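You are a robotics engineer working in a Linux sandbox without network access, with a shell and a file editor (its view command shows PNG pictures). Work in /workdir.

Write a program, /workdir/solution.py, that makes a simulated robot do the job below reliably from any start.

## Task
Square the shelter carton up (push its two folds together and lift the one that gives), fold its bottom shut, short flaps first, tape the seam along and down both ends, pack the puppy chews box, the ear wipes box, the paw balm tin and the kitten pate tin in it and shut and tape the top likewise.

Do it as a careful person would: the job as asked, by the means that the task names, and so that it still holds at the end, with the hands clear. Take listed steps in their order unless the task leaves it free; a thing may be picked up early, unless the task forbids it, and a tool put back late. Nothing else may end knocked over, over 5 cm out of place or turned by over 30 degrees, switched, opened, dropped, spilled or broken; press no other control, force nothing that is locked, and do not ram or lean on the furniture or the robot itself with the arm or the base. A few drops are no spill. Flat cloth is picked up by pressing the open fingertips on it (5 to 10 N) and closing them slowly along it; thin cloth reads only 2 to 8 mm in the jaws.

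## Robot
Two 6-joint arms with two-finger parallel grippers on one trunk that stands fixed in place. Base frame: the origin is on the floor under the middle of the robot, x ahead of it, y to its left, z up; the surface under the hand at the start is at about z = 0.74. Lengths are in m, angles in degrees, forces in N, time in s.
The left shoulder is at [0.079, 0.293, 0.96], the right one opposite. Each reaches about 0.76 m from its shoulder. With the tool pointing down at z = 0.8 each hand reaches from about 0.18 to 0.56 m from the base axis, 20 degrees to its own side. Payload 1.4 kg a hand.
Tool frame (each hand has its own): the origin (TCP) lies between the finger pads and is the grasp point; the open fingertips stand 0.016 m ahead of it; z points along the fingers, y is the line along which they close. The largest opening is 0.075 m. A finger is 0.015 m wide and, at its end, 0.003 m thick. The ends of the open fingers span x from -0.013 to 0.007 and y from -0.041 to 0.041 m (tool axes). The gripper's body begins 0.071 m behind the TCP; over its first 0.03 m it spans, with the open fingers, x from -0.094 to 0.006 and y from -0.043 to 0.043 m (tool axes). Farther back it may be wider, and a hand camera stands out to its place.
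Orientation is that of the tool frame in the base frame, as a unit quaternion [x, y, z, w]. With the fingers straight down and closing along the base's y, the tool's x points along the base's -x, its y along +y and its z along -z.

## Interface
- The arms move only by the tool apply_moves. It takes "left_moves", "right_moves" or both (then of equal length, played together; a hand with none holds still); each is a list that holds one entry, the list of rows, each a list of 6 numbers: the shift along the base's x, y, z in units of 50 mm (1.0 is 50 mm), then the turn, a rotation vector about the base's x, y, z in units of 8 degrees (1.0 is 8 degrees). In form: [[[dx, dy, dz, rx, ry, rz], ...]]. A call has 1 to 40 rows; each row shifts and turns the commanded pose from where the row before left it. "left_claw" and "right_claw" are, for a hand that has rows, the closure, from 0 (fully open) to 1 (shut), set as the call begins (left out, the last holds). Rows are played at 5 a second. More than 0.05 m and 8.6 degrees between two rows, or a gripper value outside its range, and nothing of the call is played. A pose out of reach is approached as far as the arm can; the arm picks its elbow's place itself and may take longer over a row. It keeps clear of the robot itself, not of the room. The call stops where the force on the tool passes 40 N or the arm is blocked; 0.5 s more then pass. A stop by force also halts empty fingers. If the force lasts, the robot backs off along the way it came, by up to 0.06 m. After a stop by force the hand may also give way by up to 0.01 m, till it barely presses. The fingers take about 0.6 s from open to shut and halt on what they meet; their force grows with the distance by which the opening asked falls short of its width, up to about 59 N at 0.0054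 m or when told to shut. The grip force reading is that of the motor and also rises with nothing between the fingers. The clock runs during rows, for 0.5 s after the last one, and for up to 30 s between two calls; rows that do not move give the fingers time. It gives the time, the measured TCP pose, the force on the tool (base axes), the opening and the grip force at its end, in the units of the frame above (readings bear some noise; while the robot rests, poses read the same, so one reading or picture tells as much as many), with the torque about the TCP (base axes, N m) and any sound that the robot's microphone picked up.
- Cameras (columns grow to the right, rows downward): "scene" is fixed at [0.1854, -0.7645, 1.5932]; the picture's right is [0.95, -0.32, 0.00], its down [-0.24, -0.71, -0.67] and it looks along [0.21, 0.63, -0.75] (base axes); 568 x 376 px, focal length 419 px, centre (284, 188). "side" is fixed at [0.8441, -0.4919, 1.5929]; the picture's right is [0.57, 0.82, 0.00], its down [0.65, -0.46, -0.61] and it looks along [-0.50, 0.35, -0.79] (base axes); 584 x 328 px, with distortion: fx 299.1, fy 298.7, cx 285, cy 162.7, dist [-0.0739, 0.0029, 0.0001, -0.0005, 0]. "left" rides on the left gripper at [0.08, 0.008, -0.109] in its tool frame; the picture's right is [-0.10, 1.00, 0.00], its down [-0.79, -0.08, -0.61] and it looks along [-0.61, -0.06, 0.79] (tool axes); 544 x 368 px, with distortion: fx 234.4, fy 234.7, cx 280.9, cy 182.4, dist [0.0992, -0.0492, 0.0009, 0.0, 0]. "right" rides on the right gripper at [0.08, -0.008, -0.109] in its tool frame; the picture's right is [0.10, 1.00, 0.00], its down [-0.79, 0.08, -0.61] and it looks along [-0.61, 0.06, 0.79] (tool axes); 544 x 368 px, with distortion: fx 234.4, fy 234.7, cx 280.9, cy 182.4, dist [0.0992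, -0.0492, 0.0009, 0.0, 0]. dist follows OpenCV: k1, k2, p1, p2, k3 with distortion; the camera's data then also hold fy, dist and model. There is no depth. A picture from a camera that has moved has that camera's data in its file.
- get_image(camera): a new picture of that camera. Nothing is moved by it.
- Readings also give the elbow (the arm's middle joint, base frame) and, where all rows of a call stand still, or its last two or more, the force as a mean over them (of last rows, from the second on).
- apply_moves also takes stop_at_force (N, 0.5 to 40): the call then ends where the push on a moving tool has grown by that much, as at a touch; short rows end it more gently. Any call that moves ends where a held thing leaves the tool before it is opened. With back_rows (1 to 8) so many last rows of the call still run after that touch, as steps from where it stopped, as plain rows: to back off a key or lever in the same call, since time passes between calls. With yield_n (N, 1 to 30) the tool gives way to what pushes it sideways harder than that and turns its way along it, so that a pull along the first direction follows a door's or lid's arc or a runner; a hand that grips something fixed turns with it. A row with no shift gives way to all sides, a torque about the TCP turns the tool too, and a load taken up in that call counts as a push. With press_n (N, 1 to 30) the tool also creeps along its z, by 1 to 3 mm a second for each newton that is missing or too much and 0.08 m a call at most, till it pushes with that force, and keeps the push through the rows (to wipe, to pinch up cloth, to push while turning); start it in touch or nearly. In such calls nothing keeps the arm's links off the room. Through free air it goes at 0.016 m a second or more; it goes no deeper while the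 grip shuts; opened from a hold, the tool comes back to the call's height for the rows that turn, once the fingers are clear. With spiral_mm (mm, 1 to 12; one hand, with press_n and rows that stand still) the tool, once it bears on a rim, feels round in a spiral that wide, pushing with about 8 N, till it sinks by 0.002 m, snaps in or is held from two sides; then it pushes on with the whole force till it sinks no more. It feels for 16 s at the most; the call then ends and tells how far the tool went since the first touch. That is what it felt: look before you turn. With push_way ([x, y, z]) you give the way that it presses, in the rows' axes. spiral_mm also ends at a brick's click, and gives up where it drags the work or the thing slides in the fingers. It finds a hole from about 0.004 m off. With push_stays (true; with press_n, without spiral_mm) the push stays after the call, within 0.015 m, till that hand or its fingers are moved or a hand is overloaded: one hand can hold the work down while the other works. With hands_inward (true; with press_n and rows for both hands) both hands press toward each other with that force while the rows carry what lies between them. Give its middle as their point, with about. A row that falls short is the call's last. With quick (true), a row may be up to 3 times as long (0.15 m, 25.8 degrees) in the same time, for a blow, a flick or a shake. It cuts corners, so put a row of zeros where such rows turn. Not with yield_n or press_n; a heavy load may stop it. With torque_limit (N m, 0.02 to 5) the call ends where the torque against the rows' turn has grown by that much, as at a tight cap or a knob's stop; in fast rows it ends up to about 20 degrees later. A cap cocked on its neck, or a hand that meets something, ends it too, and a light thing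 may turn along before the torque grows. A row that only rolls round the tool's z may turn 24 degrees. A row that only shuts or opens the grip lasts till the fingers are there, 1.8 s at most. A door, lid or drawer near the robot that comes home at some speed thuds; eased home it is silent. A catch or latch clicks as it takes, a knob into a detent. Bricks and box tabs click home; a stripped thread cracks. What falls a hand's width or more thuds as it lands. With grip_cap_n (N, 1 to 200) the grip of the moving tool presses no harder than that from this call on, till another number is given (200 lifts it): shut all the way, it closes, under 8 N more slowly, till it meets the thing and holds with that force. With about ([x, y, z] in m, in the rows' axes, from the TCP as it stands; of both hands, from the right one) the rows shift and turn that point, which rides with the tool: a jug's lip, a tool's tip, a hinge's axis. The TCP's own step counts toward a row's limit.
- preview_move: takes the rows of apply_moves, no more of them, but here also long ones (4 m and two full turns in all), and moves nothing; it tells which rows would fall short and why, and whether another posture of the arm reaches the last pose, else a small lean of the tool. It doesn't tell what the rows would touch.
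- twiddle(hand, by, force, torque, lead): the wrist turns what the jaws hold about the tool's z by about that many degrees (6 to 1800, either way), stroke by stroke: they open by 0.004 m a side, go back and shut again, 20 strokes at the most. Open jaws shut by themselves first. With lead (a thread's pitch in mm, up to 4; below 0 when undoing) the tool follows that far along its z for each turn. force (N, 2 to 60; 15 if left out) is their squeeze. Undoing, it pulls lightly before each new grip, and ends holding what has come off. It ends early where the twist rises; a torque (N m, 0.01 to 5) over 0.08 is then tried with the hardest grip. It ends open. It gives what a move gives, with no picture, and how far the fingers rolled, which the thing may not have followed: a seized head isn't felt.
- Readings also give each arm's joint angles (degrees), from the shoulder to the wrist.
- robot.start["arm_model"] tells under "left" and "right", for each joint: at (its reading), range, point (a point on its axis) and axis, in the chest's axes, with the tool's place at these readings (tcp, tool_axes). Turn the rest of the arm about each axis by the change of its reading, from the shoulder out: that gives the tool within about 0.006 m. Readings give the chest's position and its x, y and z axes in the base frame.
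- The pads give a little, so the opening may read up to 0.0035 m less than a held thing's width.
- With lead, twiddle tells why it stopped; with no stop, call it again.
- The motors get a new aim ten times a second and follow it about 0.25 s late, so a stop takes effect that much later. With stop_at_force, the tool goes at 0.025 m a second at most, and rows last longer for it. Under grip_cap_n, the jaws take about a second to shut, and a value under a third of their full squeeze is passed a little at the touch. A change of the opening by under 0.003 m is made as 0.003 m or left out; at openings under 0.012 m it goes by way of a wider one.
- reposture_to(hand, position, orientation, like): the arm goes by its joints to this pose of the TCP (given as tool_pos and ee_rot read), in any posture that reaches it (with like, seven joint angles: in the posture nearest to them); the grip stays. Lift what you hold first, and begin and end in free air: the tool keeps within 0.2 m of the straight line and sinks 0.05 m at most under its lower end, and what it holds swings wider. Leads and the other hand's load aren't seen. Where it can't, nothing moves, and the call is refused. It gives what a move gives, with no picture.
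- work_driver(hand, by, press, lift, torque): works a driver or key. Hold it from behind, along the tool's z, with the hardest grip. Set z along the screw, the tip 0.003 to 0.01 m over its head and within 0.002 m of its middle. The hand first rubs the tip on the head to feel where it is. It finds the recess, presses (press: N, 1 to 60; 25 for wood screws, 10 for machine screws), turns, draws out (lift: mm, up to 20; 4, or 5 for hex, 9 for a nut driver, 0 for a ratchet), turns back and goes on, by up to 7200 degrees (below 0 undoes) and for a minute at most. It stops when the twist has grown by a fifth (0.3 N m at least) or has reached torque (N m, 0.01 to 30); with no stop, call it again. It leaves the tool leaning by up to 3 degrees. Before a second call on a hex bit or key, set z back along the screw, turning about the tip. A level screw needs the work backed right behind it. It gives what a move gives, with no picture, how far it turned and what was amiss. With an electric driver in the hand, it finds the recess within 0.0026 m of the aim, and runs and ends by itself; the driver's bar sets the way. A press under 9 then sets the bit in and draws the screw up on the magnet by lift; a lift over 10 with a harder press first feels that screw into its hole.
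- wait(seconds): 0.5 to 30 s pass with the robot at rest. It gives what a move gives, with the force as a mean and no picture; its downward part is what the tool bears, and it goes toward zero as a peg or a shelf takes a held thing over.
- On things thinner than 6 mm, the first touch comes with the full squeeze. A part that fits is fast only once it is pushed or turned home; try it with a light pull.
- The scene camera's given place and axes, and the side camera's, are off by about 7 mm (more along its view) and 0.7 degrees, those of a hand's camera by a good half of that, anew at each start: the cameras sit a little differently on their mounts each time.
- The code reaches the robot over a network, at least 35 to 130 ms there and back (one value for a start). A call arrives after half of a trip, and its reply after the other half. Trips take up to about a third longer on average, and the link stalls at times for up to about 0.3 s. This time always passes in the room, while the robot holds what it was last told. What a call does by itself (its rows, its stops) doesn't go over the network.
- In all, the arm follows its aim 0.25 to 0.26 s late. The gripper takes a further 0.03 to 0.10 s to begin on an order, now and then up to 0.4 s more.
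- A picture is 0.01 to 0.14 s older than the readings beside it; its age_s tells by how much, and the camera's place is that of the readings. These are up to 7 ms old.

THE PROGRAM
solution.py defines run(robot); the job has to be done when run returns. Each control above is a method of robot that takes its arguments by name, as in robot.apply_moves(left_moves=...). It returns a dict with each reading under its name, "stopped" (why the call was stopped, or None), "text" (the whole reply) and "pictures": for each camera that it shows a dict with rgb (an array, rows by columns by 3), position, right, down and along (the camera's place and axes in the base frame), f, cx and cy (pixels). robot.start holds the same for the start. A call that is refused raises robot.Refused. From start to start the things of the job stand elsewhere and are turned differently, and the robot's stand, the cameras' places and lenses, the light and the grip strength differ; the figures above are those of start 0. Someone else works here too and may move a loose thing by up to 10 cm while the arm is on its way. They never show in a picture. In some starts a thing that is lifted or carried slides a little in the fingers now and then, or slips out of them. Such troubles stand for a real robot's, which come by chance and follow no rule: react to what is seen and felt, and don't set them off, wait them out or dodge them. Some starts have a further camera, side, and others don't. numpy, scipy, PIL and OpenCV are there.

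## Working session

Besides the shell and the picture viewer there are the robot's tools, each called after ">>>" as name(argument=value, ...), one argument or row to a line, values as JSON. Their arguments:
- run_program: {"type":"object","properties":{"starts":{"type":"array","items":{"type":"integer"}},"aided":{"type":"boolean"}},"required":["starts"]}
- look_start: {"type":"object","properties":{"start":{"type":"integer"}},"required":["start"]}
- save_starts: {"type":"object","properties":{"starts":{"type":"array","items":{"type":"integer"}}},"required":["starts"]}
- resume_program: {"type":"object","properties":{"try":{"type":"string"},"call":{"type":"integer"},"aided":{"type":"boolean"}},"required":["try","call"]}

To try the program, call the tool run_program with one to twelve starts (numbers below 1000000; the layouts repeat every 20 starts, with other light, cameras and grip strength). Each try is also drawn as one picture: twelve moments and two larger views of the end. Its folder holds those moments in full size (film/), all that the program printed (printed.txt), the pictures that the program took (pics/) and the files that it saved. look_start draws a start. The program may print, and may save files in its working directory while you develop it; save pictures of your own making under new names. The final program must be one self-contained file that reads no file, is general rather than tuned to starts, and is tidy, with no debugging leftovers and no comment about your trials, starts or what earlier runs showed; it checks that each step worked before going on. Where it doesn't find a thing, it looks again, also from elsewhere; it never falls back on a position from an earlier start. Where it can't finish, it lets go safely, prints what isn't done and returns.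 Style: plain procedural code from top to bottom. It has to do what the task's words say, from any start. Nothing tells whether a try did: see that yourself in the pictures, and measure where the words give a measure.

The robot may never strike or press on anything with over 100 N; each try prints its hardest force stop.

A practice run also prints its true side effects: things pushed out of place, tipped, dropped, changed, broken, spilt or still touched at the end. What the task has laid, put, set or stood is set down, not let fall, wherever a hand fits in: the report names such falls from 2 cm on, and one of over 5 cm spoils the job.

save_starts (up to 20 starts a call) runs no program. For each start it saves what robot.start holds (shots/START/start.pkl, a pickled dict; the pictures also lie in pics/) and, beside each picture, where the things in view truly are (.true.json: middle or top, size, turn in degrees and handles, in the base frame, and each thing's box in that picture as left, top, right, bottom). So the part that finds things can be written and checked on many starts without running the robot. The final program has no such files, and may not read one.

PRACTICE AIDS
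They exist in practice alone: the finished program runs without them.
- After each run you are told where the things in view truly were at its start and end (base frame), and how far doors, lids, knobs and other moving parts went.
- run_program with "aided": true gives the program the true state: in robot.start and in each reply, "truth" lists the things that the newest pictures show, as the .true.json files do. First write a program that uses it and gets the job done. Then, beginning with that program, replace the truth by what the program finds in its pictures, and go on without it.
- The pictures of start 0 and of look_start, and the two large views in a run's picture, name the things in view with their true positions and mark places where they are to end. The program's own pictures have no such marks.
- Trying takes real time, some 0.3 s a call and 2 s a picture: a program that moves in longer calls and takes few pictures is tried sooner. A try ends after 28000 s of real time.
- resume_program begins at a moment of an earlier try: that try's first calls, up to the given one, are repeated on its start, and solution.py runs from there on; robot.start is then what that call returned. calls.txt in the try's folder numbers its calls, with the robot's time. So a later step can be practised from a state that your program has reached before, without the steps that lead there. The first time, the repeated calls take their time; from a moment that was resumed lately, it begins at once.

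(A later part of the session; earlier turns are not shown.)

```bash
cd /workdir && ls && wc -l src/*
```

```text
__pycache__
bak
build.py
dev
mk.sh
mkr.sh
pics
runs
shots
solution.py
src
start0
tmp
   269 src/a_base.py
   174 src/b_move.py
   232 src/c_see.py
   152 src/d_survey.py
   121 src/e_things.py
   191 src/f_look.py
   198 src/g_goods.py
    83 src/h_gun.py
   403 src/i_carton.py
   206 src/j_tape.py
    85 src/k_run.py
  2114 total
```

```bash
cd /workdir && cat tmp/new.py && cat tmp/tv.py && ls runs 2>/dev/null | tail -20; ls -d */ | head -30
```

```text
import pickle, json, glob, sys, os, time
for f in sorted(glob.glob('/workdir/src/*.py')): exec(open(f).read())
np.set_printoptions(precision=4, suppress=True, linewidth=200)
fm=lambda v: ','.join(f'{x:.0f}' if abs(x) > 0.5 else '0' for x in np.ravel(v))
def load_start(s): return pickle.load(open(f'/workdir/shots/{s}/start.pkl','rb'))
def start_truth(s):
    d={}
    for f in glob.glob(f'/workdir/shots/{s}/pics/*.true.json'):
        for t in json.load(open(f))['things']: d[t['name'].replace('shelter carton ','')]=t
    return d
class Fake: pass
def fresh(st):
    r=Fake(); r.start=st; STATE.clear()
    STATE.update(robot=r,reading=st,arms={h:dict(offsets=np.zeros(6),shift=np.zeros(3)) for h in SIDE},mounts={n:np.zeros(6) for n in st['pictures']},held={h:np.zeros((0,4)) for h in SIDE},aim={h:read_pose(h,st) for h in SIDE},things={})
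def old_shot(f):
    f=f.rsplit('.',1)[0]; d=pickle.load(open(f+'.pkl','rb')); p=d['pic']; p['rgb']=cv2.imread(f+'.png')[...,::-1].copy(); STATE['reading']=d['last']; return prepared(f.split('_')[-1],p)
def rundir(r): return sorted(glob.glob('/workdir/runs/'+(r.replace('_','_start') if '_' in r else r+'_*')))[0]
def stream(f):
    with open(f,'rb') as o:
        while True:
            try: yield pickle.load(o)
            except EOFError: return
def trace(r): return {e['n']:e for e in stream(rundir(r)+'/trace.pkl')}
def at_call(r,n):
    st=[e for e in stream(rundir(r)+'/states.pkl') if e[0]<=n][-1][2]; tr=trace(r); STATE.clear(); STATE.update(st,reading=tr[max(k for k in tr if k<=n)]['r'])
def shot(r,n):
    f=glob.glob(f'{rundir(r)}/s{n:03d}_*.pkl')[0]; d=pickle.load(open(f,'rb')); STATE.clear(); STATE.update(d['state'],reading=d['reading'])
    p=prepared(d['pic']['name'],dict(d['pic'],rgb=cv2.imread(f[:-3]+'png')[...,::-1].copy())); p['tr']=d['tr']; p['true']=d['carton']; return p
"""tv.py RUN CALL: gaps along the rows of a call, by the true carton"""
exec(open('/workdir/tmp/new.py').read())
for a in sys.argv[1:]:
    r,n=a.split(':'); n=int(n); tr=trace(r); e=tr[n]; at_call(r,n); c=STATE['carton']; at_call(r,n-1); STATE['carton']=c; h='left' if 'left_moves' in e['k'] else 'right'; p,R=STATE['aim'][h]; o=[]
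    L={int(l.split()[0]):l.strip() for l in open(rundir(r)+'/log.txt') if l[0].isdigit()}; print(L[max(k for k in L if k<n)][:75],'->',L[n][:75],'noted',fm(c['middle']*1000),fm(heading(c)))
    for row in np.array(e['k'][h+'_moves'][0])*ROW_UNITS:
        p,R=p+row[:3],turn(row[3:])@R; P=true_pose(h,joints_for(h,p,R)); g=box_gaps(body(h,*P),boxes(*obstacles())); o.append(f'{fm(P[0]*100)}:{g.min()*1000:.0f}#{g.argmin()-len(g)+12}')
    print(' '.join(o[::2]+o[-1:]))
075_start37
075_start41
076_start41
077_start41
078_start20
078_start22
078_start23
078_start24
078_start25
078_start27
078_start57
078_start61
079_start27
079_start29
079_start30
079_start32
079_start46
079_start47
079_start48
079_start57
__pycache__/
bak/
dev/
pics/
runs/
shots/
src/
start0/
tmp/
```

```bash
cd /workdir && cat src/a_base.py src/b_move.py
```

```text
"""Sets the shelter carton up, tapes its bottom, packs the four goods and tapes its top.

Lengths are in metres, angles in degrees. The arms are calibrated against their cameras first; from
then on all poses are true poses in the base frame, and only move() and tool() deal with the readings.
"""
import contextlib
import functools
import itertools
import math

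import cv2
import numpy as np
from scipy.spatial.transform import Rotation

X, Y, Z = np.eye(3)
SIDE = {'left': 1.0, 'right': -1.0}
OTHER = {'left': 'right', 'right': 'left'}
TABLE = 0.74
STATE = {}


class Failed(Exception):
    """A step could not be done."""


class NoPosture(Failed):
    """The arms cannot do a step where the things now are."""


class Slipped(Failed):
    """A thing has slipped out of the fingers."""


class Displaced(Failed):
    """The carton is no longer where it was seen."""


# ---------------------------------------------------------------- geometry

def vec(*values):
    return np.array(values, float)


def unit(v):
    return v / np.linalg.norm(v, axis=-1, keepdims=True)


def sin(angle):
    return math.sin(math.radians(angle))


def cos(angle):
    return math.cos(math.radians(angle))


def tan(angle):
    return math.tan(math.radians(angle))


def atan(y, x):
    return math.degrees(math.atan2(y, x))


def wrap(angle, period=360):
    return (angle + period / 2) % period - period / 2


def turn(rotation):
    """The matrix of a rotation vector."""
    return cv2.Rodrigues(np.radians(rotation))[0]


def turn_between(start, end):
    return np.degrees(Rotation.from_matrix(end @ start.T).as_rotvec())


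def frame(z, x):
    """Axes whose z is the given one and whose x lies nearest to the given one."""
    z = unit(z)
    x = unit(x - z * (x @ z))
    return np.column_stack([x, np.cross(z, x), z])


def nudged(p, R, change):
    """A pose shifted and turned in its own axes."""
    return p + R @ change[:3], R @ turn(change[3:])


def block(half, middle=0 * Z):
    return middle + half * np.array(list(itertools.product((-1, 1), repeat=3)))


def drum(radius, heights, middle=0 * Z):
    return middle + np.array([(radius * cos(a), radius * sin(a), z) for a in range(0, 360, 15) for z in heights])


def solve(misfit, x, spread, rounds, trust=1.0):
    """Robust least squares for unknowns that are expected within spread of zero."""
    for _ in range(rounds):
        r = misfit(x)
        J = np.stack([(misfit(x + 1e-3 * d) - r) / 1e-3 for d in np.diag(spread)], 1)
        weight = trust / (1 + r * r)
        x = x - spread * np.linalg.solve((J.T * weight) @ J + np.eye(len(x)), J.T @ (weight * r) + x / spread)
    return x


# ---------------------------------------------------------------- arm model

Q_LOW = vec(-148, -88, 25, -88, 2, -118)
Q_HIGH = vec(173, 118, 175, 88, 178, 118)
UPPER, FORE, FORE_UP, WRIST, HAND, CRANK, FINGER = 0.264, 0.245, 0.06, 0.0739, 0.1664, 0.044, 0.016
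SAG = vec(0, 0, 0, 0.45, 0.45, 0.45)
GIVE = vec(0.174, 0.174, 0.143, 4.18, 4.24, 5.21) + SAG


def chain(hand, q):
    """The tool's place and axes at these joint angles, with a point on each joint's axis and that axis."""
    s = SIDE[hand]
    root = vec(0.06, 0.3 * s, 0.96)
    R1 = turn(-s * q[0] * Z)
    R2 = R1 @ turn(q[1] * Y)
    R3 = R2 @ turn(q[2] * Y)
    R4 = R3 @ turn(q[3] * Y)
    R = R4 @ turn(-s * (q[4] - 90) * X) @ turn(-s * q[5] * Z)
    shoulder = root + 0.02 * R1[:, 0]
    elbow = shoulder + UPPER * R2[:, 2]
    wrist = elbow + R3 @ [-FORE_UP, 0, FORE]
    knuckle = wrist + WRIST * R4[:, 2]
    points = np.array([root, shoulder, elbow, wrist, knuckle, knuckle])
    axes = np.array([-s * Z, R1[:, 1], R1[:, 1], R1[:, 1], -s * R4[:, 0], -s * R[:, 2]])
    return knuckle + R @ [CRANK, 0, HAND], R, points, axes


def joints_for(hand, p, R):
    """The joint angles of a tool pose; beyond the arm's length the elbow comes out below its limit."""
    s = SIDE[hand]
    w = p - R @ [CRANK, 0, HAND] - [0.06, 0.3 * s, 0.96]
    swing = atan(w[1], w[0])
    R = turn(-swing * Z) @ R
    pitch = (atan(R[0, 2], R[2, 2]) + 30) % 360 - 30
    R = turn(-pitch * Y) @ R
    side = atan(-R[1, 2], R[2, 2])
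    R = turn(-side * X) @ R
    out, up = math.hypot(w[0], w[1]) - 0.02 - WRIST * sin(pitch), w[2] - WRIST * cos(pitch)
    fore = math.hypot(FORE, FORE_UP)
    stretch = (out * out + up * up - UPPER ** 2 - fore ** 2) / (2 * UPPER * fore)
    bend = math.degrees(math.acos(max(-1.0, min(1.0, stretch))))
    lift = atan(out, up) - atan(fore * sin(bend), UPPER + fore * cos(bend))
    elbow = bend + atan(FORE_UP, FORE)
    return vec(-s * swing, lift, elbow, pitch - lift - elbow, 90 - s * side, -s * atan(R[1, 0], R[0, 0]))


def joint_torques(links, forces):
    """The torques that forces, each given with its point, put on the joints."""
    return sum((links[3] * np.cross(point - links[2], force)).sum(1) for force, point in forces)


def droop(hand, q):
    """How far the wrist's joints sag under the gripper's weight, unseen by the readings."""
    links = chain(hand, q)
    motor = links[2][4] + 0.05 * SIDE[hand] * links[3][4]
    body = links[0] + links[1] @ [-0.04, 0, -0.1]
    return SAG * joint_torques(links, [(-4.6 * Z, motor), (-3.9 * Z, links[2][4]), (-6.9 * Z, body)]) * [1, 1, 1, 1, 1, 0]


def read_pose(hand, reading):
    return np.array(reading[hand + '_tool_pos']), Rotation.from_quat(reading[hand + '_ee_rot']).as_matrix()


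def motor_angles(hand, p, R):
    """The joint readings at which the tool truly has this pose."""
    arm = STATE['arms'][hand]
    q = joints_for(hand, p - arm['shift'], R)
    return q - arm['offsets'] - droop(hand, q)


def true_pose(hand, q):
    """The true pose of the tool at these joint readings."""
    arm = STATE['arms'][hand]
    q = q + arm['offsets']
    p, R = chain(hand, q + droop(hand, q))[:2]
    return p + arm['shift'], R


def tool(hand):
    """Where the tool is now; the load that keeps the joints off their aim also bends them unseen."""
    q, aim = (joints_for(hand, *pose) for pose in (read_pose(hand, STATE['reading']), STATE['aim'][hand]))
    return true_pose(hand, q + (q - aim) * SAG / (GIVE - SAG))


def fingertip(hand):
    p, R = tool(hand)
    return p + FINGER * R[:, 2]


def opening(hand):
    return STATE['reading'][hand + '_gripper_width']


def margin(q):
    """Degrees left to the nearest joint limit."""
    return min((q - Q_LOW).min(), (Q_HIGH - q).min())


def loaded(hand, p, R, forces):
    """The pose to aim at so that the soft arm stands at p, R while it exerts forces, each at its point."""
    shift = STATE['arms'][hand]['shift']
    q = joints_for(hand, p - shift, R)
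    if q[2] < Q_LOW[2]:
        return p, R
    p, R = chain(hand, q + GIVE * joint_torques(chain(hand, q), forces))[:2]
    return p + shift, R


def touch(hand, point, R, force=0 * Z):
    """The pose to aim at so that the fingertips press at point with this force."""
    return loaded(hand, point - FINGER * R[:, 2], R, [(force, point)])


# ---------------------------------------------------------------- free space

def balls_along(a, b, radius_a, radius_b, count):
    return np.linspace([*a, radius_a], [*b, radius_b], count)


@functools.lru_cache(None)
def hand_balls(width):
    """Balls (x, y, z, radius) that cover the gripper and its camera, in the tool's frame."""
    parts = [balls_along((-0.044, 0, -0.12), (-0.044, 0, -0.166), 0.031, 0.031, 3),
             balls_along((0, 0, -0.125), (0.06, 0, -0.12), 0.008, 0.008, 4), [(0.085, 0, -0.118, 0.02)]]
    for s in (-1, 1):
        end, root = s * (width / 2 + 0.002), s * (width / 2 + 0.022)
        parts += [balls_along((0.001, end, 0.004), (-0.005, root, -0.063), 0.005, 0.009, 6),
                  balls_along((-0.014, end, 0.004), (-0.08, root, -0.064), 0.005, 0.009, 7),
                  balls_along((-0.009, s * 0.028, -0.086), (-0.079, s * 0.028, -0.086), 0.018, 0.018, 4)]
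    return np.vstack(parts)


def placed(balls, p, R):
    return np.column_stack([balls[:, :3] @ R.T + p, balls[:, 3]])


def arm_balls(hand, p, R, width):
    """Balls that cover the whole arm at this tool pose."""
    _, _, (_, shoulder, elbow, wrist, knuckle, _), axes = chain(hand, joints_for(hand, p, R))
    fore = wrist - elbow
    bend = elbow + 0.095 * fore + 0.222 * np.cross(fore, axes[2])
    motor = 0.068 * SIDE[hand] * axes[4]
    return np.vstack([placed(hand_balls(round(width, 3)), p, R),
                      balls_along(shoulder, elbow, 0.04, 0.045, 6)[1:], balls_along(bend, wrist, 0.042, 0.038, 7),
                      balls_along(knuckle + motor / 2, knuckle + motor, 0.036, 0.036, 2)])


def boxes(*items):
    """Boxes, each given by its middle, its axes as rows and its half sizes, gathered into three arrays."""
    return [np.array(part, float) for part in zip(*items)]


def box_gaps(balls, shape):
    """The gap between the balls and each of the boxes."""
    d = np.abs(np.einsum('bkj,nbj->nbk', shape[1], balls[:, None, :3] - shape[0])) - shape[2]
    return (np.linalg.norm(np.maximum(d, 0), axis=2) + np.minimum(d.max(2), 0) - balls[:, None, 3]).min(0)


def ball_gap(a, b):
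    return (np.linalg.norm(a[:, None, :3] - b[:, :3], axis=2) - a[:, None, 3] - b[:, 3]).min()


TRUNK = [((0.045, 0, 0.868), np.eye(3), (0.115, 0.45, 0.025)), ((-0.045, 0, 1.3), np.eye(3), (0.04, 0.04, 0.42))]


# ---------------------------------------------------------------- moving

REST = vec(-55, 0, 85, 70, 90, 0)
ROW_UNITS = vec(0.05, 0.05, 0.05, 8, 8, 8)
EMPTY = np.zeros((0, 4))


def play(rows, options):
    """Makes one call to the robot and keeps track of the hands' aims; tells whether all rows were played in full."""
    reading = STATE['reading'] = STATE['robot'].apply_moves(**options, **{f'{hand}_moves': [rows[hand]] for hand in rows})
    through = not reading['stopped'] and not any('out of reach' in key for key in reading)
    for hand in rows:
        p, R = STATE['aim'][hand]
        for row in np.array(rows[hand]) * ROW_UNITS:
            p, R = p + row[:3], turn(row[3:]) @ R
        if not through:
            p, R = read_pose(hand, reading)
            p, R = touch(hand, p + FINGER * R[:, 2], R, -np.array(reading[hand + '_contact_force']))
            STATE['doubt'][hand] = 1
        STATE['aim'][hand] = p, R
    return through


def holds(hand, width):
    return opening(hand) > width - 0.007 and STATE['reading'][hand + '_grip_force'] > 3


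def move(ways, step=0.03, swing=7.0, pause=0, claw=None, **options):
    """Leads the hands through their lists of poses, in step with each other; tells whether they got through."""
    aims = {hand: [STATE['aim'][hand]] for hand in ways}
    for hand, way in ways.items():
        for pose in way:
            q = motor_angles(hand, *pose)
            if margin(q) < -15:
                raise NoPosture(f'the {hand} hand cannot reach its next pose')
            aims[hand].append(chain(hand, np.clip(q, Q_LOW + 0.5, Q_HIGH - 0.5))[:2])
    legs = {hand: [np.r_[b[0] - a[0], turn_between(a[1], b[1])] for a, b in zip(way, way[1:])]
            for hand, way in aims.items()}
    rows = {hand: [] for hand in ways}
    for together in zip(*legs.values()):
        count = 1 + int(max(max(np.linalg.norm(leg[:3]) / step, np.linalg.norm(leg[3:]) / swing) for leg in together))
        for hand, leg in zip(legs, together):
            rows[hand] += [(leg / count / ROW_UNITS).tolist()] * count
    for hand in ways:
        rows[hand] += [[0.0] * 6] * pause
        if claw is not None:
            options[hand + '_claw'] = claw
    through = all(play({hand: rows[hand][first:first + 40] for hand in ways}, options)
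                  for first in range(0, max(map(len, rows.values())), 40))
    load = STATE['load']
    if load and not holds(load['hand'], load['width']):
        raise Slipped(f"the {load['name']} slips out of the fingers")
    return through


def claw_for(width):
    return 1 - min(width / 0.075, 1.0)


def grip(hand, claw, pause=3, **options):
    move({hand: []}, pause=pause, claw=claw, **options)


def take_up(hand, name, width, balls):
    """Notes that a hand has gripped a thing, which these balls cover."""
    p, R = tool(hand)
    STATE['held'][hand] = placed(balls, -R.T @ p, R.T)
    STATE['load'] = dict(hand=hand, name=name, width=width, origin=(p, R), place=STATE['things'].pop(name))


def release(spare):
    """Opens the fingers by this much on what they hold."""
    load, STATE['load'] = STATE['load'], None
    STATE['held'][load['hand']] = EMPTY
    grip(load['hand'], claw_for(max(load['width'], opening(load['hand'])) + spare))


def body(hand, p, R, width=0.0):
    """Balls that cover the arm and what it holds."""
    return np.vstack([arm_balls(hand, p, R, max(width, opening(hand))), placed(STATE['held'][hand], p, R)])


def route(hand, goal, width):
    """A free way by the joints from the hand's present aim to a pose, on which the fingers may open this wide.

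    The wrist stays in front of the shoulder's upright axis, and the fingers never point straight up."""
    start, end = joints_for(hand, *STATE['aim'][hand]), motor_angles(hand, *goal)
    other, shape = body(OTHER[hand], *tool(OTHER[hand])), boxes(*obstacles())

    def gaps(q):
        balls = body(hand, *true_pose(hand, q), width)
        root, shoulder, *_, knuckle = chain(hand, q)[2]
        return np.r_[box_gaps(balls, shape), ball_gap(balls, other), (knuckle - root) @ unit(shoulder - root) - 0.03, sin(q[1:4].sum() / 2) - 0.3]

    def line(corners, pace):
        return np.vstack([np.linspace(a, b, int(np.abs(b - a).max() / pace) + 2)[1:] for a, b in zip(corners, corners[1:])])

    ends = np.minimum(gaps(start), gaps(end))
    dice = np.random.default_rng(0)
    for attempt in range(1500):
        need = np.minimum(ends - 0.004, 0.035 if attempt < 500 else 0.015)
        shares = np.sort(dice.random((min(attempt, 1 + attempt // 300 % 2), 6)), 0)
        corners = start + (end - start) * shares + dice.normal(0, 6 + attempt % 300 / 12, shares.shape)
        corners = [start, *np.clip(corners, Q_LOW + 8, Q_HIGH - 8), end]
        if all((gaps(q) >= need).all() for q in itertools.chain(corners[1:-1], line(corners, 4))):
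            return [true_pose(hand, q) for q in line(corners, 11)]
    raise Failed(f'the {hand} hand finds no free way')


def refine_aim(hand):
    """After a stop the robot's aim is known only roughly; it is averaged from where the hand comes to rest in free air."""
    (p, R), (place, axes), share = STATE['aim'][hand], read_pose(hand, STATE['reading']), STATE['doubt'][hand]
    STATE['aim'][hand] = p + share * (place - p), turn(share * turn_between(R, axes)) @ R
    STATE['doubt'][hand] = share / (1 + share) * (share > 0.15)


def travel(hand, goal, claw=None):
    """Takes a hand through free air to a pose; fingers that are to be shut there are shut first."""
    if claw == 1 and opening(hand) > 0.01:
        grip(hand, 1, grip_cap_n=200)
    for _ in range(3):
        through = move({hand: route(hand, goal, 0 if claw is None else 0.075 * (1 - claw))}, step=0.045, swing=8.4, claw=claw)
        if through and STATE['doubt'][hand] and not len(STATE['held'][hand]):
            refine_aim(hand)
            move({hand: [goal]})
        p, R = tool(hand)
        if through or np.linalg.norm(p - goal[0]) < 0.012:
            return
        move({hand: [(p + 0.02 * (X + Z), R)]})
    raise Failed(f'the {hand} hand was stopped on its way')


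def rest(hand):
    if np.abs(joints_for(hand, *STATE['aim'][hand]) - REST).max() > 1:
        travel(hand, true_pose(hand, REST))


def aimed_arm(hand, pose, width=0.0):
    """Balls that cover the arm where the robot itself reckons it to be when it is aimed at a pose."""
    return arm_balls(hand, *chain(hand, motor_angles(hand, *pose))[:2], width)


def freedom(hand, pose, width=0.0):
    """How freely the arm can be aimed at a pose: by its joint limits, and by the distance that it keeps from its trunk."""
    score = margin(motor_angles(hand, *pose)) / 8
    return score if score < 0 else min(score, (box_gaps(aimed_arm(hand, pose, width), boxes(*TRUNK)).min() - 0.014) / 0.012)


def ease(hand, poses, width=0.0, things=()):
    """How well a hand can take all these poses: 1 or more with room to spare, below 0 not at all."""
    others, worst = boxes(*TRUNK, *STATE['room'], *things), np.inf
    for p, R in poses:
        worst = min(worst, freedom(hand, (p, R), width))
        if worst < 0:
            break
        balls = arm_balls(hand, p, R, width)
        worst = min(worst, box_gaps(balls[np.linalg.norm(balls[:, :3] - p, axis=1) > 0.05], others).min() / 0.008)
    return worst


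def choose(options, score, what):
    """The first of the options that scores 1, else the best that is possible at all."""
    best, best_score = None, 0.1
    for option in options:
        value = score(option)
        if value >= 1:
            return option
        if value > best_score:
            best, best_score = option, value
    if best is None:
        raise NoPosture(f'no posture to {what}')
    return best
```

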